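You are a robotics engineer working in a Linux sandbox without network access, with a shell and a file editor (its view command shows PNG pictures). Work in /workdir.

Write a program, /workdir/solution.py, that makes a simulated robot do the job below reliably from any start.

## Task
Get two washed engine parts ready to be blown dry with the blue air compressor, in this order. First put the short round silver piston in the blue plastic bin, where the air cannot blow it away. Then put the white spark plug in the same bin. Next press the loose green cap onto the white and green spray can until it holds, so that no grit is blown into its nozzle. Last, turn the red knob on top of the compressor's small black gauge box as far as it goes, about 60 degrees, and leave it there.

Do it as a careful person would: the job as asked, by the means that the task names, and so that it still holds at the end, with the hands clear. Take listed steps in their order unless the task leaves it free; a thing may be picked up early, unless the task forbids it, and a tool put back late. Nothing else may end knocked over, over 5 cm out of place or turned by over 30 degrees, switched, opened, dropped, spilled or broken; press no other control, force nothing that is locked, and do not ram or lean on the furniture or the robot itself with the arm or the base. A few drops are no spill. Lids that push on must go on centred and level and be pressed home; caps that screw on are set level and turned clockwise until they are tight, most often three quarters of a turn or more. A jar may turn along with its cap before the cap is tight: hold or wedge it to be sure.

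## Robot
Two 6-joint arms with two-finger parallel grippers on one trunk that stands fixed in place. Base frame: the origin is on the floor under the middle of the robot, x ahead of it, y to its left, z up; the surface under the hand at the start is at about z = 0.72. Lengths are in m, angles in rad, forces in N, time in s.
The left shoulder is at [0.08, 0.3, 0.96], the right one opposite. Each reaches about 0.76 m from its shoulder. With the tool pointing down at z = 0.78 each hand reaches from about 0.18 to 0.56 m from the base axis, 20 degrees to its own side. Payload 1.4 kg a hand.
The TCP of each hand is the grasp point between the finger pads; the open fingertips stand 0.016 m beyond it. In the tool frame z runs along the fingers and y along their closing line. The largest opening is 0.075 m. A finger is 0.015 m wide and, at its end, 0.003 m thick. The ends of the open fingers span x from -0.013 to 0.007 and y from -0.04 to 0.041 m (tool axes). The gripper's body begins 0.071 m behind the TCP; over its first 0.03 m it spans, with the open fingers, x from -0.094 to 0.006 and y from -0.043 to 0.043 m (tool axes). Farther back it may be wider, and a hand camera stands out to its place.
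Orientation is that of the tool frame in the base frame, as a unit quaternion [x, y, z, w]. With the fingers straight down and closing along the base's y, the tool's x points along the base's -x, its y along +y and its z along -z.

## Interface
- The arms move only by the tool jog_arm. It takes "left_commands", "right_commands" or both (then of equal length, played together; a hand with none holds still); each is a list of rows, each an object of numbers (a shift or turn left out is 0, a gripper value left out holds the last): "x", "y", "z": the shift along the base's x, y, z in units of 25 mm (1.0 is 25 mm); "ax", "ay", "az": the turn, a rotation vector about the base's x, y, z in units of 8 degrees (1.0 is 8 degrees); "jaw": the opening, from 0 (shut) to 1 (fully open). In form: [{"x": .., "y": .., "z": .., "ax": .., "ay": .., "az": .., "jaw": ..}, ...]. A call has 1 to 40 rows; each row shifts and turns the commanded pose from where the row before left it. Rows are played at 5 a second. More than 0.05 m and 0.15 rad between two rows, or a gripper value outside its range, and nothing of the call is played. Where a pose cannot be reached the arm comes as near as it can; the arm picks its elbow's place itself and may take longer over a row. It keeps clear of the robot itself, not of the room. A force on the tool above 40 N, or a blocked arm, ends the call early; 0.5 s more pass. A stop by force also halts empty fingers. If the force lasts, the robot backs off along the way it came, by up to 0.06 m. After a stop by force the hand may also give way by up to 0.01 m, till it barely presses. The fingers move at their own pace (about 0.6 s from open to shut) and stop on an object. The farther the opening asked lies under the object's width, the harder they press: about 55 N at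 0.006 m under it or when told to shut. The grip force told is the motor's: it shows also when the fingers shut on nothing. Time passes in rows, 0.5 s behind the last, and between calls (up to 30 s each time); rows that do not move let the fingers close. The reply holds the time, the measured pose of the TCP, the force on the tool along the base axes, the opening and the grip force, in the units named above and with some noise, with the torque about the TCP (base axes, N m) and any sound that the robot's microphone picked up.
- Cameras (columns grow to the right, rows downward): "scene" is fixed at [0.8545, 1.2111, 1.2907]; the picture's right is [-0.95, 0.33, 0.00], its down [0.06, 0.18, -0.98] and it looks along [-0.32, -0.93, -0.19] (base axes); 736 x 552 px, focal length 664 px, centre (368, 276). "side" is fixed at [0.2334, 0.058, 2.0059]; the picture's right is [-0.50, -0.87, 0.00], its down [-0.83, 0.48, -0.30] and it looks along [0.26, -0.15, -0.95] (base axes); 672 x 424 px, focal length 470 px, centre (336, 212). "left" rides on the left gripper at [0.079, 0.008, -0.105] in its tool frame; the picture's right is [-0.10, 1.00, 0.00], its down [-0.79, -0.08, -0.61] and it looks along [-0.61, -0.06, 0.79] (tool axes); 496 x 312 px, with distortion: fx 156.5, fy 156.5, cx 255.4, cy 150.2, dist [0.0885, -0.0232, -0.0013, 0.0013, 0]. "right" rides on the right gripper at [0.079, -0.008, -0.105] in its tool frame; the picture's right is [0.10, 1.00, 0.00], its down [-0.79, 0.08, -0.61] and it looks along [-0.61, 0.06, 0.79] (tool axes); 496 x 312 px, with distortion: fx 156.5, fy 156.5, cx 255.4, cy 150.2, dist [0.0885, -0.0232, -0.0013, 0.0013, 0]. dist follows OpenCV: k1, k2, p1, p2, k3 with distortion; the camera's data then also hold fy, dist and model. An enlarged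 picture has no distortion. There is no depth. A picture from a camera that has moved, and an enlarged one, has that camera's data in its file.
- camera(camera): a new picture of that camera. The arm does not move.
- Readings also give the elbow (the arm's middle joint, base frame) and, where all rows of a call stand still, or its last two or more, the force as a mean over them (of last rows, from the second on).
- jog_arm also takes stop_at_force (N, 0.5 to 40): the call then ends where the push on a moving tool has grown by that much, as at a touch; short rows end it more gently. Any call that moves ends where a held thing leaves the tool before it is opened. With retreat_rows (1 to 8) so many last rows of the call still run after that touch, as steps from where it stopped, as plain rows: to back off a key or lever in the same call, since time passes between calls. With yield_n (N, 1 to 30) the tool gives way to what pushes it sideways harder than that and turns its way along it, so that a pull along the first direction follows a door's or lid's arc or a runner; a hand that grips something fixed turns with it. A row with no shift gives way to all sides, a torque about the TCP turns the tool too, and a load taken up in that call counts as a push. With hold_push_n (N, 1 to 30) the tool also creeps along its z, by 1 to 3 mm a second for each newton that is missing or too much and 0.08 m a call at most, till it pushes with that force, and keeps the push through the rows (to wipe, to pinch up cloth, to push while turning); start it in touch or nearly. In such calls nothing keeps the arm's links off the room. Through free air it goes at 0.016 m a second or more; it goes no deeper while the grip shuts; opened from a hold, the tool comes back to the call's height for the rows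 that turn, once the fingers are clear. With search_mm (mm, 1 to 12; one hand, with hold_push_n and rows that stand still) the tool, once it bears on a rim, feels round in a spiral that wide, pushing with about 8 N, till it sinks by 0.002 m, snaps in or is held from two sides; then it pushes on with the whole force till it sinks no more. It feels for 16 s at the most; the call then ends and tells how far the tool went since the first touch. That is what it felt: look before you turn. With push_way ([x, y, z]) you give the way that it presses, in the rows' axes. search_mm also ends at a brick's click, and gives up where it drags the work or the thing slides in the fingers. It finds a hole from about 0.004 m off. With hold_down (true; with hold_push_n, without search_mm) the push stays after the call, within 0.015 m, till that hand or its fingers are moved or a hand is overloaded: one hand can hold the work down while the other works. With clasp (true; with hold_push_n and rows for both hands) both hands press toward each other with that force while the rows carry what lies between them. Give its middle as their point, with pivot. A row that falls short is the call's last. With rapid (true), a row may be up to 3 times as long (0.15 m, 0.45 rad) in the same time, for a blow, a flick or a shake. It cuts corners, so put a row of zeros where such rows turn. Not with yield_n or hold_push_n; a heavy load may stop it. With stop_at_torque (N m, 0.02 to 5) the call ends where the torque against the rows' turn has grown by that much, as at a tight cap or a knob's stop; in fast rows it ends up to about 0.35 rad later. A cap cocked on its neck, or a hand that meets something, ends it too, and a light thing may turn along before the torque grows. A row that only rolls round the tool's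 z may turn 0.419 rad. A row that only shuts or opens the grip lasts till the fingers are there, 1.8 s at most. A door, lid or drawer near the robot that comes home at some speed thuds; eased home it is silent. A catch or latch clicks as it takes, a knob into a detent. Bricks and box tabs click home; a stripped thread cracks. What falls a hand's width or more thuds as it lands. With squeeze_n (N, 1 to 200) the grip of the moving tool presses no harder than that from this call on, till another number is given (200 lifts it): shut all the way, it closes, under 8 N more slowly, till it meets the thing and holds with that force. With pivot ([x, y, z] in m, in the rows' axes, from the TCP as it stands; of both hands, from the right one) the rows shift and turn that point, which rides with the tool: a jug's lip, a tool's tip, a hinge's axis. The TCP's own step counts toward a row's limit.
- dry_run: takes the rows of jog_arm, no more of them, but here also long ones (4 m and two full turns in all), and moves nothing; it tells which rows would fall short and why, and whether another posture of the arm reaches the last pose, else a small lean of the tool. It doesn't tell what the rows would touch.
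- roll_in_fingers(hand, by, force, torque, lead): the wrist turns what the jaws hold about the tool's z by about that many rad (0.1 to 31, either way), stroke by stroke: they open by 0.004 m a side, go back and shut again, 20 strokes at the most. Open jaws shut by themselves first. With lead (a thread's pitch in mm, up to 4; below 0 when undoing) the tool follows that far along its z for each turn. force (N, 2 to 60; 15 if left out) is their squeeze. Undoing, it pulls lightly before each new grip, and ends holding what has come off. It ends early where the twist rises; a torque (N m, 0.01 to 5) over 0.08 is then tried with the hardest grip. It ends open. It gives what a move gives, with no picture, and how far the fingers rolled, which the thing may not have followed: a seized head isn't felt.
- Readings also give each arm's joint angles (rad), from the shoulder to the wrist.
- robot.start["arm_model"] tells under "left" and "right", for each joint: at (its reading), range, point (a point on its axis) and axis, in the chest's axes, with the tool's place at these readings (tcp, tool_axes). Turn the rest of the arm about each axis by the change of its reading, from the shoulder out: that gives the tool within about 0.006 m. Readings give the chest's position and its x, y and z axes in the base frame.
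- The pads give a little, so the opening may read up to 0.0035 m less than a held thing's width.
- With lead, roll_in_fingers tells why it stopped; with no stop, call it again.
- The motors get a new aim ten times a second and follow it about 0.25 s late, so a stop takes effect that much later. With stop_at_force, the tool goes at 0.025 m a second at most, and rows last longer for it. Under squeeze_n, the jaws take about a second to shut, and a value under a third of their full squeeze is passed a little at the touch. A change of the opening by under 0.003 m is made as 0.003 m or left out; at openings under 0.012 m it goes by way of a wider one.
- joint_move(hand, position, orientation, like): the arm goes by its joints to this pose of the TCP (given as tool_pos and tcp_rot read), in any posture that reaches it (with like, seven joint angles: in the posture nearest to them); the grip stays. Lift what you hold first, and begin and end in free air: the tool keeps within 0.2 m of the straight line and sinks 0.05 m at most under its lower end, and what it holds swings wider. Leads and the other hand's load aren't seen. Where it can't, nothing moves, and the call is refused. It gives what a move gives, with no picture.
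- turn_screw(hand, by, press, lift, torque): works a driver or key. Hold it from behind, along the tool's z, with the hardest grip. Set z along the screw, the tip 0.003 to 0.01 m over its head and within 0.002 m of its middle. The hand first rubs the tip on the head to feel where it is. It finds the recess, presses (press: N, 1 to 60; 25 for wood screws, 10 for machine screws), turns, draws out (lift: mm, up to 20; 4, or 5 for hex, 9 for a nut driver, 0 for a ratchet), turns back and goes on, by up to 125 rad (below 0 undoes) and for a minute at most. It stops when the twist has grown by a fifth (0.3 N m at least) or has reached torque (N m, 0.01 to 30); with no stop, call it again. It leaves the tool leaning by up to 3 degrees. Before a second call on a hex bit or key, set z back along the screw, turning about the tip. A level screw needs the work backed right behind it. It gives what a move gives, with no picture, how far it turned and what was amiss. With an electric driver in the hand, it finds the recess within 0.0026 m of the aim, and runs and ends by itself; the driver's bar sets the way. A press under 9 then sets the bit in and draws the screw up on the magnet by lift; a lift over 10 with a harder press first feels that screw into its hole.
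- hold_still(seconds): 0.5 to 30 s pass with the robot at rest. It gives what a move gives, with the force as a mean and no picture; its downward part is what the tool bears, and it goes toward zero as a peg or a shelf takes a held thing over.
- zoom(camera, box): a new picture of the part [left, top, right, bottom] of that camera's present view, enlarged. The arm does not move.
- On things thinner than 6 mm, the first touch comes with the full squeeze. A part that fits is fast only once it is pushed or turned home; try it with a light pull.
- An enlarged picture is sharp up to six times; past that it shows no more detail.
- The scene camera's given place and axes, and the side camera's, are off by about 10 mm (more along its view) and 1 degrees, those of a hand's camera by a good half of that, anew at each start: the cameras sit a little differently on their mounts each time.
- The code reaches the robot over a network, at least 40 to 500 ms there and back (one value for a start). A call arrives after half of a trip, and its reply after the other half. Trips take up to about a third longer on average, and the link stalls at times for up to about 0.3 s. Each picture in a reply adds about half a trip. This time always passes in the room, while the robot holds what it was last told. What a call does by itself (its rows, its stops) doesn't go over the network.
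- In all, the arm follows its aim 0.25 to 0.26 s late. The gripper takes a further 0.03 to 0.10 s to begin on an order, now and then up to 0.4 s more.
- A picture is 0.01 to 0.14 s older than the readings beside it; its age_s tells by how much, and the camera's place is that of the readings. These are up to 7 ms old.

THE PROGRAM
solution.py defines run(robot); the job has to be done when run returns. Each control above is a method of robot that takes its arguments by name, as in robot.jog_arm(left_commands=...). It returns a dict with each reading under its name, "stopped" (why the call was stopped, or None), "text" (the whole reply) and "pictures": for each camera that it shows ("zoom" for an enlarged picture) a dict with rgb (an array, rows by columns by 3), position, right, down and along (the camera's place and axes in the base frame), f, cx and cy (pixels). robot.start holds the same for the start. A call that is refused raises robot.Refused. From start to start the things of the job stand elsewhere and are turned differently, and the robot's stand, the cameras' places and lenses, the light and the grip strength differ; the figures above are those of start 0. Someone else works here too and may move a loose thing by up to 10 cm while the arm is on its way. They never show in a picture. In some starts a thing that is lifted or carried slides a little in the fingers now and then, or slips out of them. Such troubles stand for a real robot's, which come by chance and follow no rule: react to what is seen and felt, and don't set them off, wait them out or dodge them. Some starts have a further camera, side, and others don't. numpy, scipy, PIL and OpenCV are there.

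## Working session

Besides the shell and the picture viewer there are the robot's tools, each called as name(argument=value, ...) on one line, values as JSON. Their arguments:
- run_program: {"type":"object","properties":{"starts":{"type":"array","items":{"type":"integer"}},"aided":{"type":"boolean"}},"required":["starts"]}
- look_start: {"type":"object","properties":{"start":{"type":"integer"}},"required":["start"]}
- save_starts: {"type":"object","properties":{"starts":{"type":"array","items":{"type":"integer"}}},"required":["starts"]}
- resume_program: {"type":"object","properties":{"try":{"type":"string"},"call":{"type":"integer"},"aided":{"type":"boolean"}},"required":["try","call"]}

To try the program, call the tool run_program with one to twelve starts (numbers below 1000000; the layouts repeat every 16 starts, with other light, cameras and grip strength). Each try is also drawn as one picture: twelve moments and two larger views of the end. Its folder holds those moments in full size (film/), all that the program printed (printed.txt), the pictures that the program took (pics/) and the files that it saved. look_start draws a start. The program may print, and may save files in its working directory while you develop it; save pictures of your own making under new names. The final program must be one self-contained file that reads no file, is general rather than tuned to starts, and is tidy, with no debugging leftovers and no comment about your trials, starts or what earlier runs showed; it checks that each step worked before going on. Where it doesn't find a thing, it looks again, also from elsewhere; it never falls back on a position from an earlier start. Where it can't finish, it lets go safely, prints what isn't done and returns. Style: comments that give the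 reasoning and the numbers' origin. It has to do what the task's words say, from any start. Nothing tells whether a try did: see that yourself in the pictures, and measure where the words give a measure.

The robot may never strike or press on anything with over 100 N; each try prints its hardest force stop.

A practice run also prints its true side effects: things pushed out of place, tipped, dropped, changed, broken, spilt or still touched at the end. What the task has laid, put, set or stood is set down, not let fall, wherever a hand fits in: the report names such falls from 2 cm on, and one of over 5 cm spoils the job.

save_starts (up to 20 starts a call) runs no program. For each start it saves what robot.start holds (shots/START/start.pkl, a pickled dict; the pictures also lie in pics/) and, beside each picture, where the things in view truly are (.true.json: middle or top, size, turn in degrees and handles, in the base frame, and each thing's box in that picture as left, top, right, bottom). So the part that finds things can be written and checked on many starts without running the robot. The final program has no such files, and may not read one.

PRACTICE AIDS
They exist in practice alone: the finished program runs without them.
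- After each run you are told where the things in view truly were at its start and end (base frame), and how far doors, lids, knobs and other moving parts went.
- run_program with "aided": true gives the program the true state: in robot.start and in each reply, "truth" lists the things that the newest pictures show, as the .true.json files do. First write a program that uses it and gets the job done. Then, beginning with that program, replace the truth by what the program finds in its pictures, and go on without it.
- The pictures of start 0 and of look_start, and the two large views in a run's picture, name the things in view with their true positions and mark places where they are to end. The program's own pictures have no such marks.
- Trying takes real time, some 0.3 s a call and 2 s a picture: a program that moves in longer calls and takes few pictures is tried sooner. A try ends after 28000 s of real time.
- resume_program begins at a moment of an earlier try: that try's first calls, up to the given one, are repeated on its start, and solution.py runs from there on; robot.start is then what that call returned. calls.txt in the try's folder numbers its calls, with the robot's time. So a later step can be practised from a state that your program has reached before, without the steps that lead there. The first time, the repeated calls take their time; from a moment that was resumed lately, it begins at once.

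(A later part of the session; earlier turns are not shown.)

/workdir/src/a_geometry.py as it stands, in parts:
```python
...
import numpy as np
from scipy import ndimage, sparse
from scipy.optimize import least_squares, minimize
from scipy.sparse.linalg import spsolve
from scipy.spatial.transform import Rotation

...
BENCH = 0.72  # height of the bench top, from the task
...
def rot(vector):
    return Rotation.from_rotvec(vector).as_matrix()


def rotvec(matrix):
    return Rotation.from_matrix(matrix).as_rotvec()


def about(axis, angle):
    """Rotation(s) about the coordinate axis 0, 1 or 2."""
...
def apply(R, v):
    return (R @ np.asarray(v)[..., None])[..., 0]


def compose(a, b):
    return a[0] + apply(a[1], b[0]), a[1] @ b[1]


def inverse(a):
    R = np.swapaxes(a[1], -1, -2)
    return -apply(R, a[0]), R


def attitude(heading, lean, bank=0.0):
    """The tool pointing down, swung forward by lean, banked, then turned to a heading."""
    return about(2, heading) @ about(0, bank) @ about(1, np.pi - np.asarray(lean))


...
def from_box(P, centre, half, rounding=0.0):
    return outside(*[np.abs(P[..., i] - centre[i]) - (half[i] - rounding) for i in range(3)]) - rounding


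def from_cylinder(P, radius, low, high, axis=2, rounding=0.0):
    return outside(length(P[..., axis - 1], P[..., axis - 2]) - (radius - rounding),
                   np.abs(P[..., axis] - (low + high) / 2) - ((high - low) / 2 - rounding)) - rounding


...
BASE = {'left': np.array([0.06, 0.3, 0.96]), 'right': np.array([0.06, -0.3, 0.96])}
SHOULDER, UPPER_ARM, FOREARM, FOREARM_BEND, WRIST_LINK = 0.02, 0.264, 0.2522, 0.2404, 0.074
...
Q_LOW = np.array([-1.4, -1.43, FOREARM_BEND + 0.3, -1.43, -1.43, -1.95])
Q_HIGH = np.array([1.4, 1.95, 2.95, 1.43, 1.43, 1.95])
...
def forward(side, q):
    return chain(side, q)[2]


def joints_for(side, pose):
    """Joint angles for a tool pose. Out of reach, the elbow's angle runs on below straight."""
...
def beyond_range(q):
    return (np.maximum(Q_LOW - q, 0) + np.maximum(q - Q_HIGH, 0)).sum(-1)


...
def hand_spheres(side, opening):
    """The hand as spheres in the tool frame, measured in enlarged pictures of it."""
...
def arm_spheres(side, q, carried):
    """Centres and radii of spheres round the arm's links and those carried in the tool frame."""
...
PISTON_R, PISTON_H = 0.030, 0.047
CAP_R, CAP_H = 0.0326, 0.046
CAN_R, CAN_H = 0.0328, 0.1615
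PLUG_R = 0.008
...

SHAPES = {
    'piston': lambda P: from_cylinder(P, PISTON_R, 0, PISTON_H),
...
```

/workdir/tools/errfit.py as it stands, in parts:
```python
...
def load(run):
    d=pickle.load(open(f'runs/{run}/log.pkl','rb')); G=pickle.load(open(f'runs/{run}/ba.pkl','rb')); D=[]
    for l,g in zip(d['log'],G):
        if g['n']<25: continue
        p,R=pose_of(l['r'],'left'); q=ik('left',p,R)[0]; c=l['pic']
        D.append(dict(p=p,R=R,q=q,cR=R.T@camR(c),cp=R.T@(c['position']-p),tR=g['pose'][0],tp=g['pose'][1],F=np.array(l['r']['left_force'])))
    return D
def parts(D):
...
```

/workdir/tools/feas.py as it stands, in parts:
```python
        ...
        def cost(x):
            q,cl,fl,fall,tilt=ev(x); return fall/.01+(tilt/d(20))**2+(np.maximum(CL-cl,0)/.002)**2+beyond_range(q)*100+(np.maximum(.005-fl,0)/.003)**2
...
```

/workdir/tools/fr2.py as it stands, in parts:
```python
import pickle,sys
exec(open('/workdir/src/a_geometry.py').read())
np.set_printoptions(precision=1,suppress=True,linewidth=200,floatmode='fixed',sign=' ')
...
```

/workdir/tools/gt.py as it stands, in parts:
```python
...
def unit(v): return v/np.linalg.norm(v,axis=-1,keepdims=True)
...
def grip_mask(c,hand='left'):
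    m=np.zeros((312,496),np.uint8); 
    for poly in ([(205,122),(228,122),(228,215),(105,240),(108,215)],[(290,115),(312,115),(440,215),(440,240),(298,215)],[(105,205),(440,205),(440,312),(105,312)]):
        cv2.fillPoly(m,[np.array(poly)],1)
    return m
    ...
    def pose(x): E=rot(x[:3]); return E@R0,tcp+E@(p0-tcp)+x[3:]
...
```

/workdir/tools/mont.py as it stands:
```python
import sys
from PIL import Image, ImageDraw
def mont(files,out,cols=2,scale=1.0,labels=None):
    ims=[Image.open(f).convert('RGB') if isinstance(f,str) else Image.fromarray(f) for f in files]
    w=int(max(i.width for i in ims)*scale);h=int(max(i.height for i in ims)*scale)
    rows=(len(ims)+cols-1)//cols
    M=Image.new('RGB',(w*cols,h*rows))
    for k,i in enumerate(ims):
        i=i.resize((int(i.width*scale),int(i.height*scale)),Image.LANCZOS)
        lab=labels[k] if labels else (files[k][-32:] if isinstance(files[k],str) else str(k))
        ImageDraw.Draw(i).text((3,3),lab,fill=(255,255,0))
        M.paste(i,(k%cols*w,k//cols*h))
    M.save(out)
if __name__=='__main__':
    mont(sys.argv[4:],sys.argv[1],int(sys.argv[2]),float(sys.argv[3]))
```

View /workdir/view/a.png

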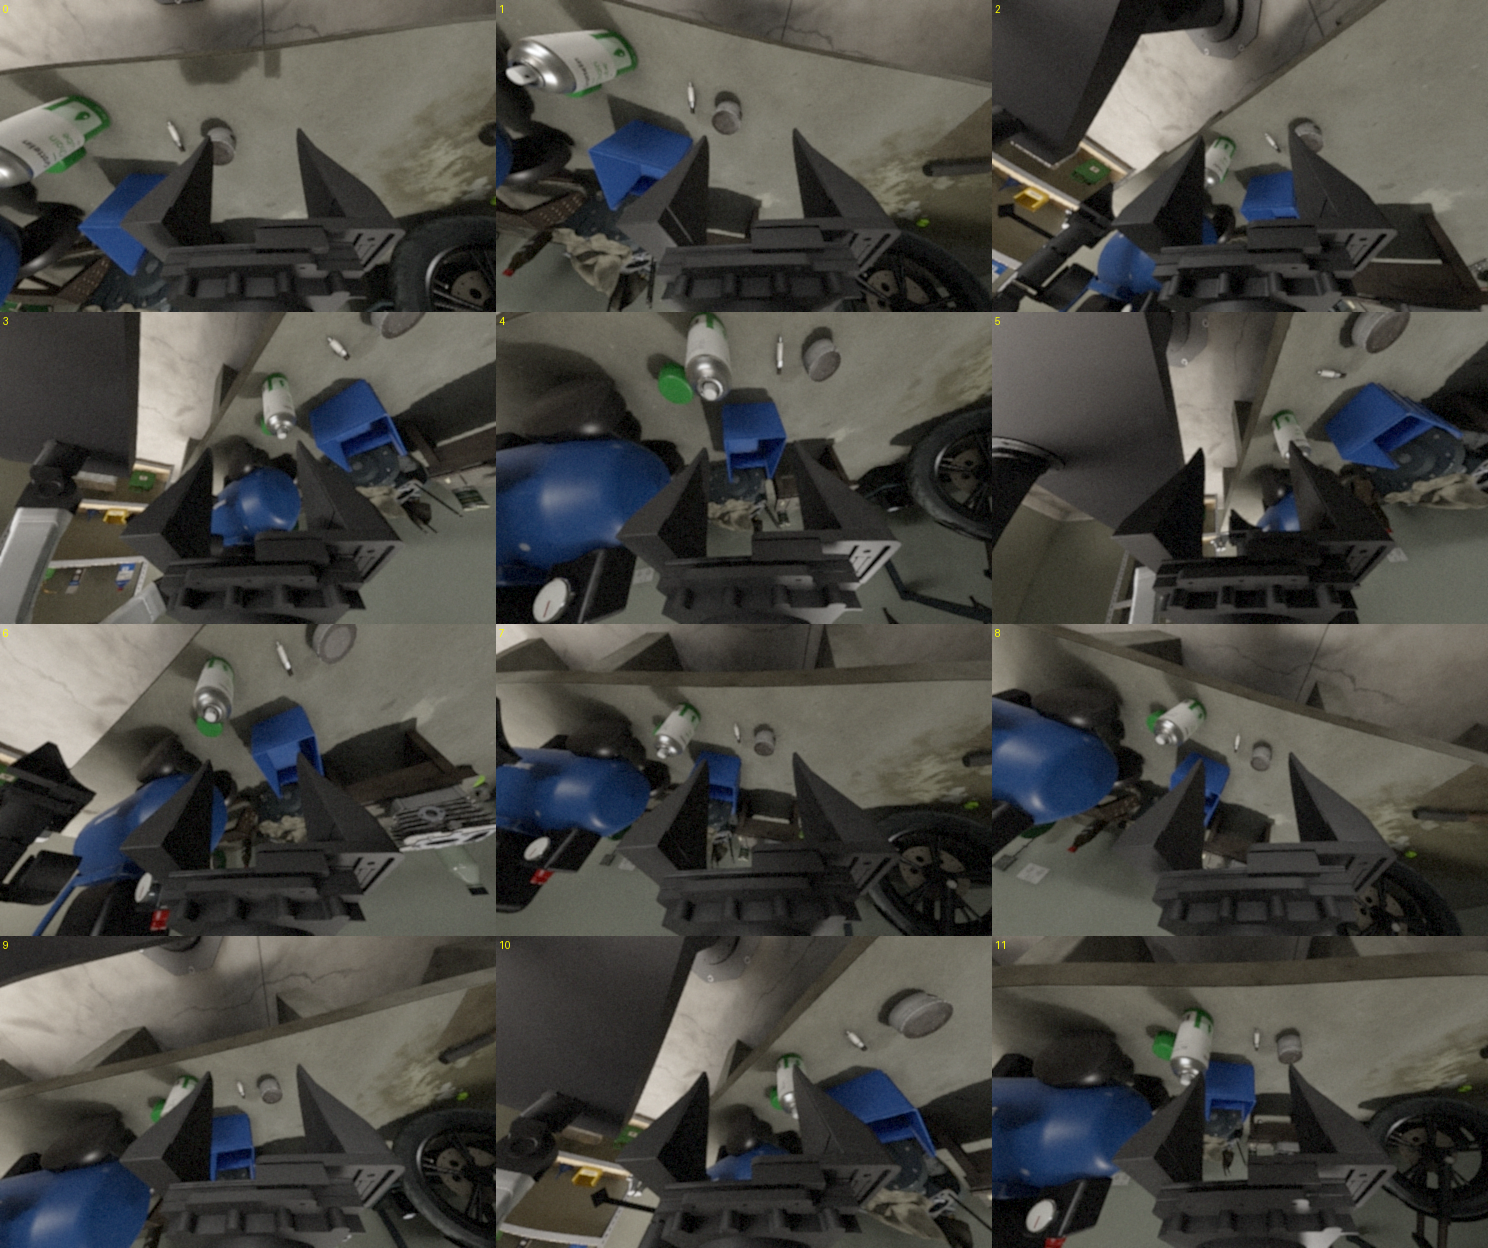

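```bash
cd /workdir && cat > src/b_calibration.py <<'EOF'


# ---------------------------------------------------------------- self-calibration
# The readings are off by up to 6 degrees, mainly through a constant offset in each joint. These
# offsets and the seat of the hand's camera are found from the hand's own pictures: the two rays
# to any spot that shows in two pictures have to meet.

# What is found, with its expected spread: five joint offsets (the base yaw's would only turn
# the whole frame), the gains of the four joints' sag, and the camera's turn and shift.
SPREAD = np.r_[0.01, 0.015, 0.05, 0.05, 0.05, [0.3] * 4, [0.006] * 3, [0.003] * 3]
SLACK = np.r_[[0.002] * 3, [0.0007] * 3]  # what is left over at a single pose, in rad and m


class Calibration:
    """Turns an arm's readings into true poses, in a frame of that arm's own."""

    def __init__(self, side):
        self.side, self.values, self.shift = side, np.zeros(len(SPREAD)), np.zeros(3)

    def joint_errors(self, q):
        # Each joint gives way in proportion to the torque of the weight beyond it.
        pitch = q[..., 1] + q[..., 2] + q[..., 3]
        wrist = 0.12 * np.sin(pitch) * np.cos(q[..., 4])
        elbow = wrist + 0.4 * np.sin(q[..., 1] + q[..., 2] - FOREARM_BEND)
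        shoulder = elbow + 0.7 * np.sin(q[..., 1])
        torques = np.stack([shoulder, elbow, wrist, 0.06 * np.cos(pitch) * np.sin(q[..., 4])], -1)
        errors = np.zeros(q.shape) + np.r_[0, self.values[:5]]
        errors[..., 1:5] += torques * np.radians([0.4, 2.5, 6.5, 6.0]) * (1 + self.values[5:9])
        return errors

    def tool(self, q):
        position, R = forward(self.side, q + self.joint_errors(q))
        return position + self.shift, R

    def camera(self, q, mount):
        return compose(self.tool(q), (mount[0] + self.values[12:], rot(self.values[9:12]) @ mount[1]))

    def readings_for(self, pose):
        true = joints_for(self.side, (pose[0] - self.shift, pose[1]))
        return true - self.joint_errors(true - self.joint_errors(true))


class View:
    """A picture with its lens and its camera's pose (columns: right, down, along)."""

    def __init__(self, picture):
        self.rgb = picture['rgb']
        self.size = np.array(self.rgb.shape[1::-1])
        self.focal = np.array([picture['f'], picture.get('fy', picture['f'])])
        self.centre = np.array([picture['cx'], picture['cy']])
        self.dist = np.asarray(picture.get('dist', np.zeros(5)), float)
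        axes = np.array([picture['right'], picture['down'], picture['along']]).T
        self.pose = np.array(picture['position']), rot(rotvec(axes))
        self.free = np.ones(self.rgb.shape[:2], np.uint8)  # 0 where the hand hides the room

    def project(self, P):
        """Pixels of points; those that no part of the lens sees land far outside the picture."""
        local = (P - self.pose[0]) @ self.pose[1]
        depth = np.maximum(local[..., 2], 1e-6)
        x, y = local[..., 0] / depth, local[..., 1] / depth
        k1, k2, p1, p2, k3 = self.dist
        r2 = x * x + y * y
        near = np.minimum(r2, 4.0)  # the polynomial folds back beyond the picture's corners
        gain = 1 + near * (k1 + near * (k2 + near * k3))
        bent = np.stack([x * gain + 2 * p1 * x * y + p2 * (near + 2 * x * x),
                         y * gain + 2 * p2 * x * y + p1 * (near + 2 * y * y)], -1)
        return np.where(r2[..., None] < 9, self.centre + self.focal * bent, -1e4)

    def local_rays(self, pixels):
        flat = ((np.asarray(pixels, float) - self.centre) / self.focal).reshape(-1, 1, 2)
        flat = cv2.undistortPointsIter(flat, np.eye(3), self.dist, None, None, (3, 30, 1e-7))[:, 0]
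        return unit(np.c_[flat, np.ones(len(flat))])

    def rays(self, pixels):
        return self.local_rays(pixels) @ self.pose[1].T


def keypoints(view):
    """Rays and descriptors of a picture's distinctive spots."""
    # The square root evens out the grain between the dark and the bright parts.
    grey = np.sqrt(cv2.cvtColor(view.rgb, cv2.COLOR_RGB2GRAY).astype(np.float32) + 4)
    grey = np.clip(128 + 45 * (grey - cv2.GaussianBlur(grey, (0, 0), 12)), 0, 255).astype(np.uint8)
    sift = cv2.SIFT_create(1500, contrastThreshold=0.015, enable_precise_upscale=True)
    spots, words = sift.detectAndCompute(grey, view.free)
    if len(spots) < 2:
        return np.zeros((0, 3)), np.zeros((0, 128)), np.zeros(0)
    rays = view.local_rays([np.add(spot.pt, 0.5) for spot in spots])
    error = np.array([0.3 + 0.08 * spot.size for spot in spots]) * rays[:, 2] ** 1.5 / view.focal[0]
    return rays, np.sqrt(words / words.sum(1, keepdims=True)), error


def matches(views, keys, gate, ratio):
    """Pairs of spots that look alike and whose rays pass each other within the angle gate."""
    found = []
    for i, j in zip(*np.triu_indices(len(views), 1)):
        base = views[j].pose[0] - views[i].pose[0]
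        if np.linalg.norm(base) < 0.02 or min(len(keys[i][0]), len(keys[j][0])) < 2:
            continue
        a, b = keys[i][0] @ views[i].pose[1].T, keys[j][0] @ views[j].pose[1].T
        unlike = np.sqrt(np.maximum(1 - keys[i][1] @ keys[j][1].T, 0))
        best = unlike.argmin(1)
        ours = np.arange(len(best))
        two = np.partition(unlike, 1, axis=1)
        good = (two[:, 0] < ratio * two[:, 1]) & (unlike.argmin(0)[best] == ours)
        good &= np.abs((unit(np.cross(base, a)) * b[best]).sum(1)) < gate
        good &= (b[best] - a) @ unit(base) < gate  # the rays meet in front of the cameras
        m, n = ours[good], best[good]
        found.append(np.c_[np.full(len(m), i), np.full(len(m), j), keys[i][0][m], keys[j][0][n],
                           np.hypot(keys[i][2][m], keys[j][2][n])])
    return np.concatenate(found + [np.zeros((0, 9))])
EOF
cat > tools/lib.py <<'EOF'
import sys,glob,pickle,time,json,os
sys.path.insert(0,'/workdir/tools')
for _f in sorted(glob.glob('/workdir/src/[a-y]_*.py')): exec(compile(open(_f).read(),_f,'exec'))
from mont import mont
np.set_printoptions(precision=4,suppress=True,linewidth=180)
def start_truth(s):
    th={}
    for f in glob.glob(f'/workdir/shots/{s%16}/pics/*.true.json'):
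        for t in json.load(open(f))['things']: th[t['name']]=t
    return th
def read_pose(r,side): return np.array(r[side+'_tool_pos']),Rotation.from_quat(r[side+'_tcp_rot']).as_matrix()
def bright(rgb,g=.7): return (255*(rgb/255.)**g).astype(np.uint8)
EOF
cat > tools/cal1.py <<'EOF'
from lib import *
from gt import grip_mask
def solve(cal,views,M,slack,scales,use_slack=True):
    q=np.array([v.q for v in views]); mount=(np.array([v.mount[0] for v in views]),np.array([v.mount[1] for v in views]))
    i,j=M[:,0].astype(int),M[:,1].astype(int); n=len(SPREAD); N=len(views)
    def poses(x):
        cal.values=x[:n]*SPREAD; p,R=cal.camera(q,mount); s=x[n:].reshape(-1,6)*SLACK
        return p+s[:,3:],rot(s[:,:3])@R
    def res(x):
        p,R=poses(x); a,b=apply(R[i],M[:,2:5]),apply(R[j],M[:,5:8]); base=unit(p[j]-p[i]); u,w=np.cross(base,a),np.cross(base,b)
        return (u*b).sum(1)/np.sqrt(((u*u).sum(1)+(w*w).sum(1))/2+1e-4)/M[:,8]
    x=np.r_[cal.values/SPREAD,slack]
    for sc in scales:
        e=res(x); J=np.stack([(res(x+1e-3*d)-e)/1e-3 for d in np.eye(len(x))],1)
        w=1/(1+(e/sc)**2)**2/sc**2/W; H=J.T@(J*w[:,None])+np.eye(len(x)); x=x-np.linalg.solve(H,J.T@(w*e)+x)
    p,R=poses(x)
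    for v,a,b in zip(views,p,R): v.pose=a,b
    return x[n:],res(x),np.sqrt(np.diag(np.linalg.inv(H))[:n])*SPREAD
W=float(os.environ.get('W',2))
for run in sys.argv[1:]:
    d=pickle.load(open(f'runs/{run}/log.pkl','rb')); G=pickle.load(open(f'runs/{run}/ba.pkl','rb')); V=[]
    for l in d['log']:
        v=View(l['pic']); t=read_pose(l['r'],'left'); v.q=joints_for('left',t); v.mount=compose(inverse(t),v.pose); v.free=1-grip_mask(None); V.append(v)
    K=[keypoints(v) for v in V]
    for sub in (range(32),range(0,12),range(10,22),range(20,32)):
        t0=time.time(); cal=Calibration('left'); vs=[V[k] for k in sub]; ks=[K[k] for k in sub]
        for v in vs: v.pose=cal.camera(v.q,v.mount)
        M=matches(vs,ks,.1,.75); sl,e,sd=solve(cal,vs,M,np.zeros(6*len(vs)),(20,15,10,7,5,4,3,2,2))
        M2=matches(vs,ks,.012,.88); sl,e,sd=solve(cal,vs,M2,sl,(2,1.5,1.5))
        P=[cal.camera(v.q,v.mount) for v in V]; ok=[k for k in range(32) if G[k]['n']>25]
        er=np.array([rotvec(P[k][1]@G[k]['pose'][0].T) for k in ok]); yaw=er[:,2].mean(); ep=np.array([about(2,-yaw)@P[k][0]-G[k]['pose'][1] for k in ok])
        print(run,len(vs),len(M),len(M2),'med %.2f'%np.median(abs(e)),'off',np.degrees(cal.values[:5]).round(1),'cam',np.degrees(cal.values[9:12]).round(1),(cal.values[12:]*1e3).round(1),'sd',(sd[12:]*1e3).round(1),'| tilt',np.degrees(er.mean(0)[:2]).round(2),'rot sd',np.degrees(er.std(0)).round(2),'pos sd',(ep.std(0)*1e3).round(1),'%.0fs'%(time.time()-t0),flush=True)
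EOF
export OMP_NUM_THREADS=1 OPENBLAS_NUM_THREADS=1; python3 tools/cal1.py 006_start2 006_start13 > /tmp/a.txt & python3 tools/cal1.py 006_start8 006_start7; wait; cat /tmp/a.txt
```

```text
006_start8 32 11870 16903 med 0.41 off [ 0.2 -0.6 -1.8  0.1  0.9] cam [ 0.1  0.1 -0.1] [ 2.1  2.4 -3.8] sd [0.4 0.8 0.7] | tilt [-0.28  0.54] rot sd [0.13 0.09 0.16] pos sd [0.6 0.9 0.6] 10s
006_start8 12 1394 1961 med 0.41 off [ 0.1 -0.4 -2.1  0.   0.9] cam [ 0.1  0.  -0.1] [ 2.6  2.6 -3. ] sd [0.9 1.  1.5] | tilt [-0.34  0.46] rot sd [0.11 0.11 0.16] pos sd [0.7 1.  0.6] 1s
006_start8 12 1701 2401 med 0.40 off [ 0.1 -0.7 -2.   0.2  0.9] cam [-0.1  0.  -0. ] [ 2.3  1.6 -3.8] sd [1.  1.  1.1] | tilt [-0.37  0.34] rot sd [0.1  0.08 0.16] pos sd [0.7 0.8 0.6] 1s
006_start8 12 1433 2089 med 0.45 off [-0.1 -0.4 -1.8 -0.   0.9] cam [ 0.   0.2 -0. ] [ 2.3  1.7 -3.8] sd [0.9 1.  1.5] | tilt [-0.18  0.51] rot sd [0.15 0.09 0.16] pos sd [0.7 0.9 0.6] 1s
006_start7 32 4751 7771 med 0.60 off [ 0.1 -0.3  3.   2.  -3.2] cam [-0.5 -0.2 -0.2] [-4.4  3.4  4.7] sd [0.5 0.8 0.8] | tilt [-0.52 -0.1 ] rot sd [0.1  0.15 0.18] pos sd [1.  1.  0.7] 7s
006_start7 12 544 835 med 0.70 off [ 0.2  0.4  2.1  2.  -3.2] cam [-0.4 -0.3 -0.1] [-3.7  3.   3.5] sd [1.  1.2 1.8] | tilt [-0.57 -0.21] rot sd [0.11 0.15 0.19] pos sd [1.2 1.1 0.7] 1s
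006_start7 12 792 1287 med 0.64 off [-0.1 -0.   2.8  1.9 -3.3] cam [-0.4 -0.2 -0.1] [-2.9  3.   2.3] sd [1.  1.1 1.3] | tilt [-0.53 -0.2 ] rot sd [0.09 0.17 0.18] pos sd [1.1 1.5 0.8] 1s
006_start7 12 629 1037 med 0.56 off [-0.1 -0.1  2.8  2.1 -3.2] cam [-0.3 -0.1 -0.2] [-3.5  4.3  3.6] sd [1.1 1.1 1.5] | tilt [-0.82 -0.09] rot sd [0.1  0.15 0.18] pos sd [1.  1.1 0.8] 1s
006_start2 32 7746 12291 med 0.53 off [ 0.  -0.1  0.6 -1.2 -1.2] cam [ 0.3 -0.2 -0.1] [-2.7  2.   2.8] sd [0.4 0.8 0.7] | tilt [-0.45 -0.06] rot sd [0.1  0.14 0.15] pos sd [0.9 1.  0.8] 8s
006_start2 12 1043 1675 med 0.53 off [ 0.3 -0.3  0.4 -1.1 -1.2] cam [ 0.1 -0.2 -0.1] [-2.6  1.9  0.7] sd [0.8 1.1 1.6] | tilt [-0.45 -0.07] rot sd [0.12 0.15 0.15] pos sd [1.1 1.3 0.9] 1s
006_start2 12 1089 1620 med 0.56 off [ 0.1 -0.   0.4 -1.2 -1.1] cam [ 0.3 -0.1 -0. ] [-1.4  0.9  2. ] sd [1.  1.  1.2] | tilt [-0.42  0.03] rot sd [0.12 0.14 0.15] pos sd [0.9 1.3 1. ] 1s
006_start2 12 1156 1772 med 0.55 off [-0.1  0.1  0.2 -1.4 -1.4] cam [ 0.2 -0.2 -0. ] [-1.2  0.9  2.5] sd [1.1 1.2 1.4] | tilt [-0.34 -0.24] rot sd [0.13 0.15 0.15] pos sd [0.9 1.3 1. ] 1s
006_start13 32 8588 12967 med 0.49 off [ 0.5 -1.   4.3  2.4 -3.9] cam [ 0.7  0.3 -0. ] [ 0.6 -0.6 -4. ] sd [0.4 0.8 0.7] | tilt [-0.11  0.64] rot sd [0.08 0.14 0.13] pos sd [1.  0.9 1.1] 9s
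006_start13 12 850 1322 med 0.52 off [ 0.4 -0.7  4.   2.4 -3.8] cam [ 0.6  0.3 -0. ] [ 1.  -0.4 -2.5] sd [0.9 1.1 1.8] | tilt [-0.09  0.54] rot sd [0.1  0.14 0.13] pos sd [1.1 1.  1. ] 1s
006_start13 12 1418 1989 med 0.47 off [ 0.3 -0.5  3.8  2.5 -4. ] cam [0.6 0.3 0. ] [ 0.8 -2.1 -3.7] sd [1.1 1.2 1.3] | tilt [-0.09  0.62] rot sd [0.09 0.14 0.13] pos sd [1.1 1.1 1. ] 1s
006_start13 12 1613 2323 med 0.48 off [ 0.  -0.4  3.9  2.6 -4.1] cam [ 0.6  0.3 -0. ] [ 0.3 -0.9 -4.1] sd [1.  1.  1.2] | tilt [-0.2   0.54] rot sd [0.11 0.14 0.13] pos sd [1.  1.2 0.8] 1s
```

```bash
cd /workdir
cat > /tmp/t.py <<'EOF'
import sys; sys.path.insert(0,'/workdir/tools')
from lib import *
st=pickle.load(open('/workdir/shots/0/start.pkl','rb')); v=View(st['pictures']['side'])
for uv,z in (((588,372),.893),((540,290),.893),((400,345),.893),((270,420),.893),((470,280),.893),((672,133),.72),((530,215),.72),((230,385),.72)):
    r=v.rays([uv])[0]; print(uv,v.pose[0]+r*(z-v.pose[0][2])/r[2])
im=cv2.resize(bright(v.rgb,.5),None,fx=2,fy=2,interpolation=cv2.INTER_CUBIC)
for x in (0,.1,.2):
    P=np.c_[np.full(21,x),np.linspace(-.5,.5,21),np.full(21,.893)]
    cv2.polylines(im,[(v.project(P)*2).astype(np.int32)],False,(255,255,0))
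for x in (.2,.3):
    P=np.c_[np.full(21,x),np.linspace(-.5,.5,21),np.full(21,.72)]
    cv2.polylines(im,[(v.project(P)*2).astype(np.int32)],False,(255,0,0))
mont([im],'/workdir/view/a.png',1)
EOF
python3 /tmp/t.py
```

```text
(588, 372) [-0.0732 -0.4171  0.893 ]
(540, 290) [ 0.1273 -0.4358  0.893 ]
(400, 345) [ 0.1864 -0.0832  0.893 ]
(270, 420) [0.1948 0.2462 0.893 ]
(470, 280) [ 0.2291 -0.3064  0.893 ]
(672, 133) [ 0.2906 -1.1471  0.72  ]
(530, 215) [ 0.2963 -0.6183  0.72  ]
(230, 385) [0.3135 0.3262 0.72  ]
```

View /workdir/view/a.png

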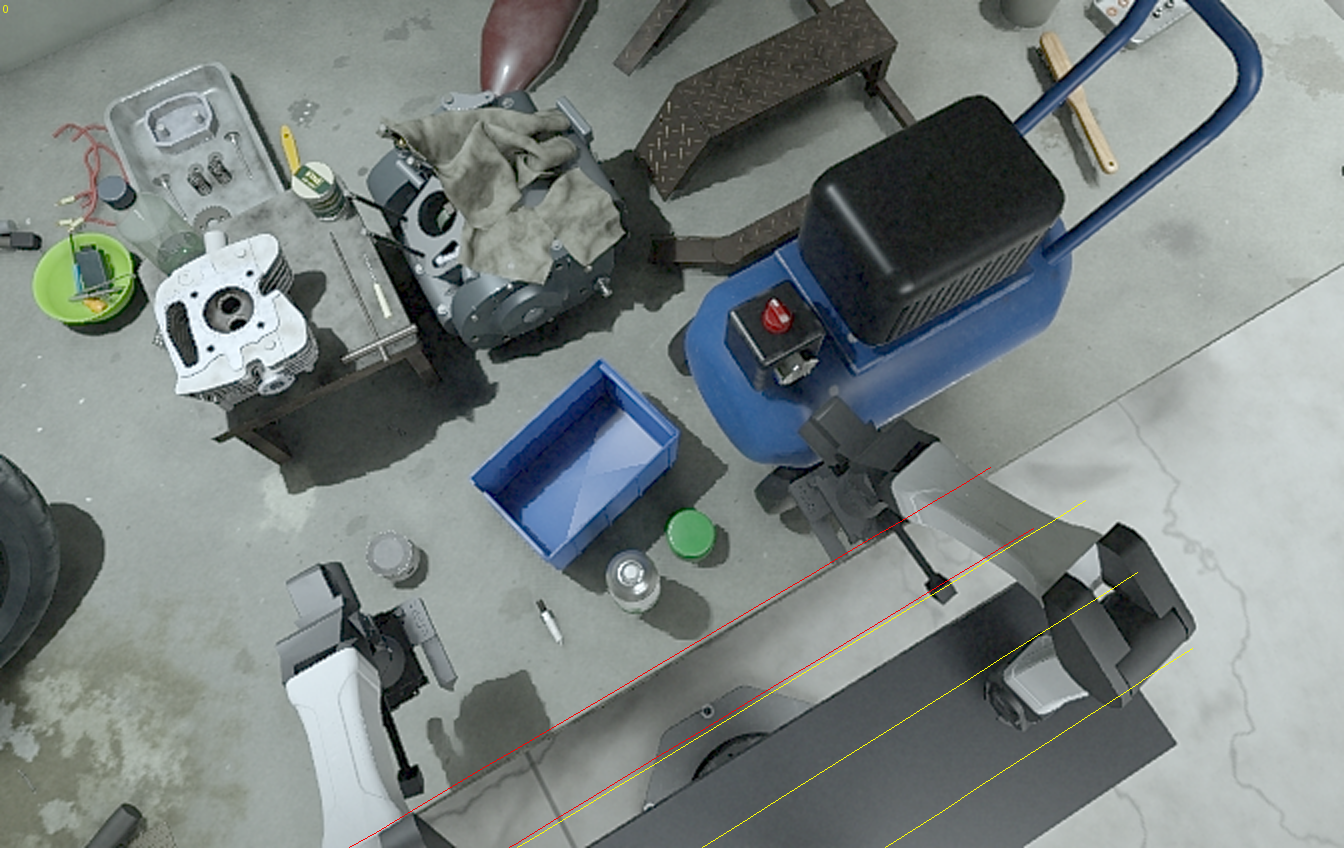

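```bash
cd /workdir && python3 - <<'EOF'
s=open('src/a_geometry.py').read()
i=s.index("SHAPES = {")
s=s[:i]+'''def from_can(P):
    return np.minimum.reduce([from_cylinder(P, CAN_R, 0, 0.128), from_cylinder(P, 0.028, 0.1, 0.147, 2, 0.016),
                              from_cylinder(P, 0.009, 0.1, CAN_H)])


# For each thing: the signed distance from it, and the corners of a box that holds it.
SHAPES = {
    'piston': (lambda P: from_cylinder(P, PISTON_R, 0, PISTON_H), (-.03, -.03, 0), (.03, .03, .047)),
    'cap': (lambda P: from_cylinder(P, CAP_R, 0, CAP_H, 2, 0.002), (-.033, -.033, 0), (.033, .033, .046)),
    'can': (from_can, (-.033, -.033, 0), (.033, .033, .162)),
    'plug': (lambda P: from_cylinder(P, PLUG_R, -0.035, 0.035, 0), (-.035, -.008, -.008), (.035, .008, .008)),
    'bin': (from_bin, (-.075, -.119, 0), (.075, .119, .125)),
    'knob': (lambda P: from_cylinder(P, 0.014, -0.013, 0.013), (-.014, -.014, -.013), (.014, .014, .013)),
    'compressor': (from_compressor, (-.13, -.42, -.41), (.146, .07, .085)),
    # The plate that carries the arms, in the base frame.
    'stand': (lambda P: from_box(P, (0, 0, .87), (.175, .43, .025)), (-.175, -.43, .845), (.175, .43, .895)),
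}


def from_thing(name, pose, P, within=np.inf):
    """Distances of points from a thing; those beyond `within` are only bounded from below."""
    distance, low, high = SHAPES[name]
    local = (P - pose[0]) @ pose[1]
    result = np.maximum(low - local, local - high).max(-1)
    near = result < within
    result[near] = distance(local[near])
    return result
'''
open('src/a_geometry.py','w').write(s)
EOF
cat > src/c_planning.py <<'EOF'


# ---------------------------------------------------------------- planning

class Failed(Exception):
    """A step could not be done; the message says what went wrong."""


def best(cost, low, high, screen=None, tries=1500, rounds=22):
    """The cheapest point of a box, by sampling ever closer round the best points so far."""
    rng = np.random.default_rng(0)
    low, high = np.array(low, float), np.array(high, float)
    x = rng.uniform(low, high, (20 * tries if screen else tries, len(low)))
    if screen:  # a quick cost weeds out the hopeless points
        x = x[np.argsort(screen(x), kind='stable')[:tries]]
    c = cost(x)
    for i in range(rounds):
        keep = np.argsort(c)[:max(6, 80 - 5 * i)]
        spread = (high - low) * 0.12 * 0.86 ** i * rng.uniform(0.2, 1, (300, 1))
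        more = np.clip(x[rng.choice(keep, 300)] + spread * rng.normal(size=(300, len(low))), low, high)
        x, c = np.r_[x[keep], more], np.r_[c[keep], cost(more)]
    return x[c.argmin()], c.min()


class Space:
    """The room that one arm has with a given opening and load, among the things as they stand."""
    AMPLE = 0.035  # more clearance than this is of no interest

    def __init__(self, arm, things, opening, load=None, floor=BENCH):
        self.side, self.cal, self.floor = arm.side, arm.cal, floor
        self.things = dict(things, stand=(np.zeros(3), np.eye(3)))
        self.spheres = hand_spheres(arm.side, opening)
        self.load = slice(len(self.spheres), len(self.spheres) + (0 if load is None else len(load)))
        if load is not None:
            self.spheres = np.r_[self.spheres, load]
        centres, radii = arm_spheres(arm.other.side, arm.other.q, np.array([(-.03, 0, -.07, .1), (.088, 0, -.123, .03)]))
        self.other = centres, radii

    def gaps(self, q):
        """For joint readings q: each sphere's distance from each obstacle, the bench last."""
        centres, radii = arm_spheres(self.side, q + self.cal.joint_errors(q), self.spheres)
        centres = self.cal.to_room(centres)
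        gaps = [from_thing(name, pose, centres, self.AMPLE + 0.045) for name, pose in self.things.items()]
        apart = np.full(centres.shape[:-1], 1.0)
        near = np.abs(centres[..., 1] - self.other[0][:, 1].mean()) < 0.3
        apart[near] = (np.linalg.norm(centres[near][:, None] - self.other[0], axis=-1) - self.other[1]).min(-1)
        return np.stack(gaps + [apart, centres[..., 2] - self.floor], -2) - radii

    def clearance(self, q):
        """The least distance from any obstacle but the bench."""
        return self.gaps(q)[..., :-1, :].min((-1, -2))

    def route(self, start, goal, upright=None):
        """A smooth path of joint readings that keeps as clear as it can.

        With upright, an axis in the tool frame, that axis stays near the vertical."""
        ends = np.minimum(self.gaps(np.array([start, goal])).min((0, 2)), 0.006) - 0.002
        # First guesses: straight, then ever higher over the things, then also drawn in.
        for height, inward in ((0, 0), (0.22, 0), (0.3, 0), (0.3, 0.1), (0.42, 0.1), (0.15, 0.15)):
            path = self.relaxed(self.arch(start, goal, BENCH + height, inward), upright)
            fine = resampled(path, 4 * len(path))
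            if (self.gaps(fine).min((0, 2)) > ends).all() and self.overreach(fine, path).max() < 0.06:
                return path
        raise Failed('no clear way for the %s arm' % self.side)

    def arch(self, start, goal, height, inward):
        count = int(np.clip(travel(np.linspace(start, goal, 5)).sum() / 0.02 + 8 + 12 * (height > BENCH), 8, 44))
        t = np.linspace(0, 1, count)[:, None]
        if height <= BENCH:
            return start + (goal - start) * t
        across = np.clip(2 * t - 0.5, 0, 1)
        position, R = self.cal.tool(start + (goal - start) * across)
        raised = np.minimum(4 * np.minimum(t, 1 - t), 1)
        position = position + raised * (Z * np.maximum(height - position[:, 2:], 0)
                                        - inward * unit((position - BASE[self.side]) * (1, 1, 0)))
        path = np.clip(self.cal.readings_for((position, R)), Q_LOW, Q_HIGH)
        path[0], path[-1] = start, goal
        return path

    @staticmethod
    def overreach(q, path):
        """How far q is beyond the joints' ranges, widened to hold the path's ends."""
        low, high = np.min([Q_LOW, path[0], path[-1]], 0), np.max([Q_HIGH, path[0], path[-1]], 0)
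        return np.maximum(low - q, 0) + np.maximum(q - high, 0)

    def relaxed(self, path, upright):
        """Pulls a path taut while the obstacles push it off (damped Gauss-Newton)."""
        groups = np.arange(0, len(self.spheres) + 11, 24)

        def strain(q):
            gaps = np.minimum.reduceat(self.gaps(q), groups, -1)
            gaps[..., -1, :] += 0.015  # the bench is even and well known
            gaps = gaps.reshape(q.shape[:-1] + (-1,))
            parts = [np.maximum(self.AMPLE - gaps, 0) / 0.03 + np.maximum(0.012 - gaps, 0) / 0.002,
                     self.overreach(q, path) / 0.01]
            if upright is not None:
                parts.append((self.cal.tool(q)[1] @ upright)[..., :2] / 0.4)
            return np.concatenate(parts, -1)

        steps = np.diff(np.eye(len(path)), axis=0)
        bends = np.diff(steps, axis=0)
        stiffness = np.kron(steps.T @ steps / 0.02 ** 2 + bends.T @ bends / 0.005 ** 2, np.diag(LEVER ** 2))

        def energy(q):
            return (strain(q[1:-1]) ** 2).sum() + q.ravel() @ stiffness @ q.ravel()

        now, damping = energy(path), 1e4
        for _ in range(40):
            e = strain(path[1:-1] + np.r_[[np.zeros(6)], 1e-3 * np.eye(6)][:, None])
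            J = np.moveaxis(e[1:] - e[0], 0, -1) / 1e-3
            H = block_diag(*(np.swapaxes(J, 1, 2) @ J)) + stiffness[6:-6, 6:-6]
            slope = np.einsum('nij,ni->nj', J, e[0]).ravel() + (stiffness @ path.ravel())[6:-6]
            for _ in range(6):
                trial = path.copy()
                trial[1:-1] -= np.linalg.solve(H + damping * np.diag(np.tile(LEVER ** 2, len(J))), slope).reshape(-1, 6)
                after = energy(trial)
                if after < now:
                    break
                damping *= 5
            gain = now - after
            if gain > 0:
                path, now, damping = trial, after, damping / 3
            if gain < 0.002 * now:
                break
        return path


LEVER = np.array([0.45, 0.45, 0.4, 0.25, 0.18, 0.12])  # about how far each joint moves the hand, m/rad


def travel(path):
    """How far the farthest-moving part of the hand goes in each step of a path."""
    position, R = forward('left', path)
    corners = position[:, None] + np.array([(0, 0, .016), (-.1, 0, -.07), (.09, 0, -.12)]) @ np.swapaxes(R, 1, 2)
    return np.linalg.norm(np.diff(corners, axis=0), axis=-1).max(-1)


def resampled(path, count, marks=None):
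    """Points along a path, evenly spaced in `marks` (by default in the points' numbers)."""
    marks = np.arange(len(path)) if marks is None else marks
    return np.stack([np.interp(np.linspace(0, marks[-1], count), marks, joint) for joint in path.T], -1)
EOF
cat > src/d_arm.py <<'EOF'


# ---------------------------------------------------------------- driving an arm

OPEN = 0.075
# By friction each joint stays this far behind its command (rad), as measured in small steps.
PLAY = np.array([0.005, 0.015, 0.005, 0.006, 0.007, 0.007])


class Arm:
    def __init__(self, robot, side):
        self.robot, self.side, self.cal = robot, side, Calibration(side)
        self.other, self.load = None, None
        self.take(robot.start)
        self.aim = self.q            # the command, in joint angles
        self.slack = np.zeros(6)     # where each joint stands in its play, from -1 to 1
        self.opening = self.width    # the opening that was asked for

    def take(self, reply):
        side = self.side
        self.read = np.array(reply[side + '_tool_pos']), Rotation.from_quat(reply[side + '_tcp_rot']).as_matrix()
        self.q = joints_for(side, self.read)
        self.width, self.force = reply[side + '_width'], np.array(reply[side + '_force'])
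        self.reply = reply

    @property
    def pose(self):
        return self.cal.tool(self.q)

    def play(self, aims, rest=0, jaw=None, **options):
        """One call: a row to each aim, then some still rows. Tells why it stopped early, or None."""
        position, R = forward(self.side, np.r_[[self.aim], np.reshape(aims, (-1, 6))])
        rows = [dict(zip(('x', 'y', 'z', 'ax', 'ay', 'az'), map(float, np.r_[shift / 0.025, np.degrees(rotvec(turn)) / 8])))
                for shift, turn in zip(np.diff(position, axis=0), R[1:] @ np.swapaxes(R[:-1], 1, 2))]
        rows += [{'x': 0.0} for _ in range(rest)]
        if jaw is not None:
            self.opening = jaw
            rows[0]['jaw'] = float(np.clip(jaw / OPEN, 0, 1))
        q, aim = self.q, aims[-1] if len(aims) else self.aim
        self.take(self.robot.jog_arm(**{self.side + '_commands': rows}, **options))
        if self.reply['stopped']:
            self.aim, self.slack = self.q, np.zeros(6)
        else:
            self.aim = aim
        return self.reply['stopped']

    def run(self, path, **options):
        """Goes along joint readings, one a row, leading each joint by its play."""
        aims, aim, before = [], self.aim, self.q
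        for i, q in enumerate(path):
            # What the arm is off the path by is made up in the first rows. A joint that has
            # next to nothing to do is not thrown across its play.
            slack = np.clip(self.slack + (q - before) / 0.002, -1, 1)
            aim = aim + (q - before) + PLAY * (slack - self.slack)
            self.slack, before = slack, q
            aims.append(aim)
        return self.play(aims, **options)

    def settle(self, q, within):
        """Corrects by the readings till the TCP is where it is wanted."""
        for _ in range(6):
            off = np.linalg.norm(forward(self.side, q)[0] - self.read[0])
            if off < within and np.abs(q - self.q).max() < 8 * within:
                break
            self.run([q])

    def follow(self, path, space=None, within=0.004):
        """Drives along a path: slower, and with more corrections, the nearer the obstacles are."""
        path = resampled(path, 3 * len(path) - 2)
        room = np.full(len(path), Space.AMPLE) if space is None else space.gaps(path)[..., :-1, :].min((1, 2))
        stride = np.clip(0.7 * (room[1:] - 0.003), 0.006, 0.03)
        turn = np.abs(np.diff(path, axis=0)[:, [0, 3, 4, 5]]).sum(1) + np.abs(np.diff(path[:, 1] + path[:, 2]))
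        marks = np.r_[0, np.cumsum(np.maximum(travel(path) / stride, turn / 0.11) + 1e-6)]
        rows = resampled(np.c_[path, room], int(np.ceil(marks[-1])) + 1, marks)[1:]
        while len(rows):
            tight = np.cumsum(rows[:36, 6] < 0.018)
            count = np.searchsorted(tight, 5, 'right')
            stopped = self.run(rows[:count, :6])
            if stopped:
                raise Failed('the %s arm was stopped: %s' % (self.side, stopped))
            if count < len(rows) and tight[count - 1]:
                self.settle(rows[count - 1, :6], 0.003)
            rows = rows[count:]
        self.settle(path[-1], within)

    def line(self, pose):
        """Joint readings along the straight line from here to a pose."""
        (a, A), t = self.pose, np.linspace(0, 1, 8)[:, None]
        return self.cal.readings_for((a + (pose[0] - a) * t, rot(rotvec(pose[1] @ A.T) * t) @ A))

    def look(self, box=None):
        if box is None:
            picture = self.robot.camera(camera=self.side)['pictures'][self.side]
        else:
            picture = self.robot.zoom(camera=self.side, box=[int(b) for b in box])['pictures']['zoom']
        view = View(picture)
        view.q, view.mount, view.width = self.q, compose(inverse(self.read), view.pose), self.width
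        view.pose = self.cal.camera(view.q, view.mount)
        return view
EOF
python3 - <<'EOF'
s=open('/workdir/src/b_calibration.py').read()
s=s.replace("""        self.side, self.values, self.shift = side, np.zeros(len(SPREAD)), np.zeros(3)
""","""        self.side, self.values = side, np.zeros(len(SPREAD))
        self.frame = np.zeros(3), np.eye(3)  # sets the bench level and at its known height
""")
s=s.replace("""        position, R = forward(self.side, q + self.joint_errors(q))
        return position + self.shift, R
""","""        return compose(self.frame, forward(self.side, q + self.joint_errors(q)))

    def to_room(self, points):
        return self.frame[0] + points @ self.frame[1].T
""")
s=s.replace("joints_for(self.side, (pose[0] - self.shift, pose[1]))","joints_for(self.side, compose(inverse(self.frame), pose))")
open('/workdir/src/b_calibration.py','w').write(s)
s=open('/workdir/src/a_geometry.py').read()
s=s.replace("from scipy import ndimage, sparse\nfrom scipy.optimize import least_squares, minimize\nfrom scipy.sparse.linalg import spsolve\n","from scipy import ndimage\nfrom scipy.linalg import block_diag\nfrom scipy.optimize import least_squares\n")
open('/workdir/src/a_geometry.py','w').write(s)
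EOF
cat > /tmp/t.py <<'EOF'
import sys; sys.path.insert(0,'/workdir/tools')
from lib import *
S=[(.36,.42,.98,0,5,0),(.45,.45,1.0,-50,10,15),(.55,.36,1.0,-80,15,-10),(.48,.28,.97,30,10,-15),(.40,.22,1.02,-20,5,0),(.56,.2,1.04,-45,30,0),(.58,.14,1.02,-10,30,-20),(.45,.12,1.02,-60,15,0),(.33,.14,1.02,-10,5,0),(.34,.25,1.1,-40,40,0),(.42,.14,1.16,-75,60,0),(.58,.18,1.16,-95,60,0)]
for s in S:
    q=joints_for('left',(np.array(s[:3]),attitude(*np.radians(s[3:])))); print(s,q.round(2),beyond_range(q).round(2))
print(len(hand_spheres('left',.075)))
EOF
python3 /tmp/t.py
```

```text
(0.36, 0.42, 0.98, 0, 5, 0) [0.35 0.28 1.5  1.29 0.03 0.35] 0.0
(0.45, 0.45, 1.0, -50, 10, 15) [0.29 0.34 1.36 1.13 0.06 1.18] 0.0
(0.55, 0.36, 1.0, -80, 15, -10) [ 0.13  1.07 -1.54  1.99  0.27  1.52] 2.64
(0.48, 0.28, 0.97, 30, 10, -15) [ 0.06  0.47  1.3   1.1   0.15 -0.51] 0.0
(0.4, 0.22, 1.02, -20, 5, 0) [-0.24  0.42  1.14  1.49  0.01  0.11] 0.06
(0.56, 0.2, 1.04, -45, 30, 0) [-0.14  0.93  0.02  1.54  0.3   0.57] 0.62
(0.58, 0.14, 1.02, -10, 30, -20) [-0.2   1.    0.21  1.34  0.29 -0.2 ] 0.33
(0.45, 0.12, 1.02, -60, 15, 0) [-0.43  0.65  0.78  1.5   0.15  0.6 ] 0.07
(0.33, 0.14, 1.02, -10, 5, 0) [-0.5   0.26  1.36  1.44 -0.03 -0.33] 0.01
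(0.34, 0.25, 1.1, -40, 40, 0) [-0.01 -0.26  1.65  1.17  0.42  0.56] 0.0
(0.42, 0.14, 1.16, -75, 60, 0) [-0.13  0.19  1.1   1.26  0.93  0.88] 0.0
(0.58, 0.18, 1.16, -95, 60, 0) [ 0.    0.92 -3.4   2.13  1.04  1.75] 4.64
169
```

```bash
cd /workdir && cat > /tmp/t.py <<'EOF'
import sys; sys.path.insert(0,'/workdir/tools')
from lib import *
S=[(.38,.42,.97,0,5,0),(.48,.45,.98,-45,10,15),(.54,.34,.98,-70,10,25),(.50,.30,.96,35,15,-20),(.42,.26,1.02,-10,10,0),(.57,.22,1.0,-30,35,0),(.54,.14,1.0,5,30,-25),(.45,.11,.98,-75,10,10),(.32,.12,1.0,-15,5,0),(.34,.24,1.1,-35,45,0),(.40,.14,1.16,-70,65,0),(.52,.2,1.14,-70,55,30)]
for s in S:
    q=joints_for('left',(np.array(s[:3]),attitude(*np.radians(s[3:])))); C,r=arm_spheres('left',q,hand_spheres('left',.075)); print(s,q.round(2),beyond_range(q).round(2),'zmin %.3f ymin %.3f xmax %.3f'%((C[:,2]-r).min(),(C[:,1]-r).min(),(C[:,0]+r).max()))
EOF
python3 /tmp/t.py
```

```text
(0.38, 0.42, 0.97, 0, 5, 0) [0.33 0.35 1.44 1.27 0.03 0.33] 0.0 zmin 0.954 ymin 0.276 xmax 0.513
(0.48, 0.45, 0.98, -45, 10, 15) [0.27 0.47 1.26 1.1  0.02 1.07] 0.0 zmin 0.954 ymin 0.276 xmax 0.572
(0.54, 0.34, 0.98, -70, 10, 25) [0.   0.44 1.37 0.87 0.02 1.26] 0.0 zmin 0.948 ymin 0.228 xmax 0.596
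(0.5, 0.3, 0.96, 35, 15, -20) [ 0.12  0.42  1.43  0.89  0.17 -0.57] 0.0 zmin 0.930 ymin 0.248 xmax 0.584
(0.42, 0.26, 1.02, -10, 10, 0) [-0.11  0.38  1.19  1.39  0.01  0.06] 0.0 zmin 1.003 ymin 0.181 xmax 0.540
(0.57, 0.22, 1.0, -30, 35, 0) [-0.11  0.62  0.99  0.96  0.23  0.35] 0.0 zmin 0.983 ymin 0.140 xmax 0.644
(0.54, 0.14, 1.0, 5, 30, -25) [-0.22  0.49  1.26  0.75  0.2  -0.49] 0.0 zmin 0.968 ymin 0.097 xmax 0.598
(0.45, 0.11, 0.98, -75, 10, 10) [-0.53  0.53  1.15  1.22  0.    0.8 ] 0.0 zmin 0.957 ymin 0.007 xmax 0.522
(0.32, 0.12, 1.0, -15, 5, 0) [-0.58  0.26  1.44  1.36 -0.03 -0.31] 0.0 zmin 0.984 ymin 0.033 xmax 0.445
(0.34, 0.24, 1.1, -35, 45, 0) [-0.05 -0.35  1.77  1.02  0.39  0.42] 0.0 zmin 1.042 ymin 0.170 xmax 0.401
(0.4, 0.14, 1.16, -70, 65, 0) [-0.12 -0.02  1.43  0.96  0.94  0.69] 0.0 zmin 1.050 ymin 0.110 xmax 0.458
(0.52, 0.2, 1.14, -70, 55, 30) [-0.05  0.17  1.31  0.8   0.7   1.12] 0.0 zmin 1.048 ymin 0.152 xmax 0.563
```

```bash
cd /workdir && cat > exp/survey2.py <<'EOF'
import pickle,time
S=[(.38,.42,.97,0,5,0),(.48,.45,.98,-45,10,0),(.54,.34,.98,-70,10,25),(.50,.30,.96,35,15,-20),(.42,.26,1.02,-10,10,0),(.57,.22,1.0,-30,35,0),(.52,.16,1.0,35,30,0),(.45,.11,.98,-75,10,10),(.32,.12,1.0,-15,5,0),(.34,.24,1.1,-35,45,0),(.40,.14,1.16,-70,65,0),(.52,.2,1.14,-70,55,30)]
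def run(robot):
    L,R=Arm(robot,'left'),Arm(robot,'right'); L.other,R.other=R,L; log=[]
    p,Q=L.pose
    if p[2]<.96: L.follow(L.line((np.r_[p[:2],.96],Q)),within=.01)
    for s in S:
        q=L.cal.readings_for((np.array(s[:3]),attitude(*np.radians(s[3:]))))
        L.follow(np.linspace(L.q,q,8),within=.01); e=(L.read[0]-s[:3])*1e3
        L.play([],rest=1)
        v=L.look(); z=L.look((124,0,372,156)); log.append(dict(raw=vars(v),zoom=vars(z)))
        print(L.reply['t'],e.round(1))
    pickle.dump(dict(log=log,start=robot.start,truth=L.reply['truth']),open('log.pkl','wb'))
EOF
cat src/[a-y]_*.py exp/survey2.py > solution.py
```

```text
(no output)
```

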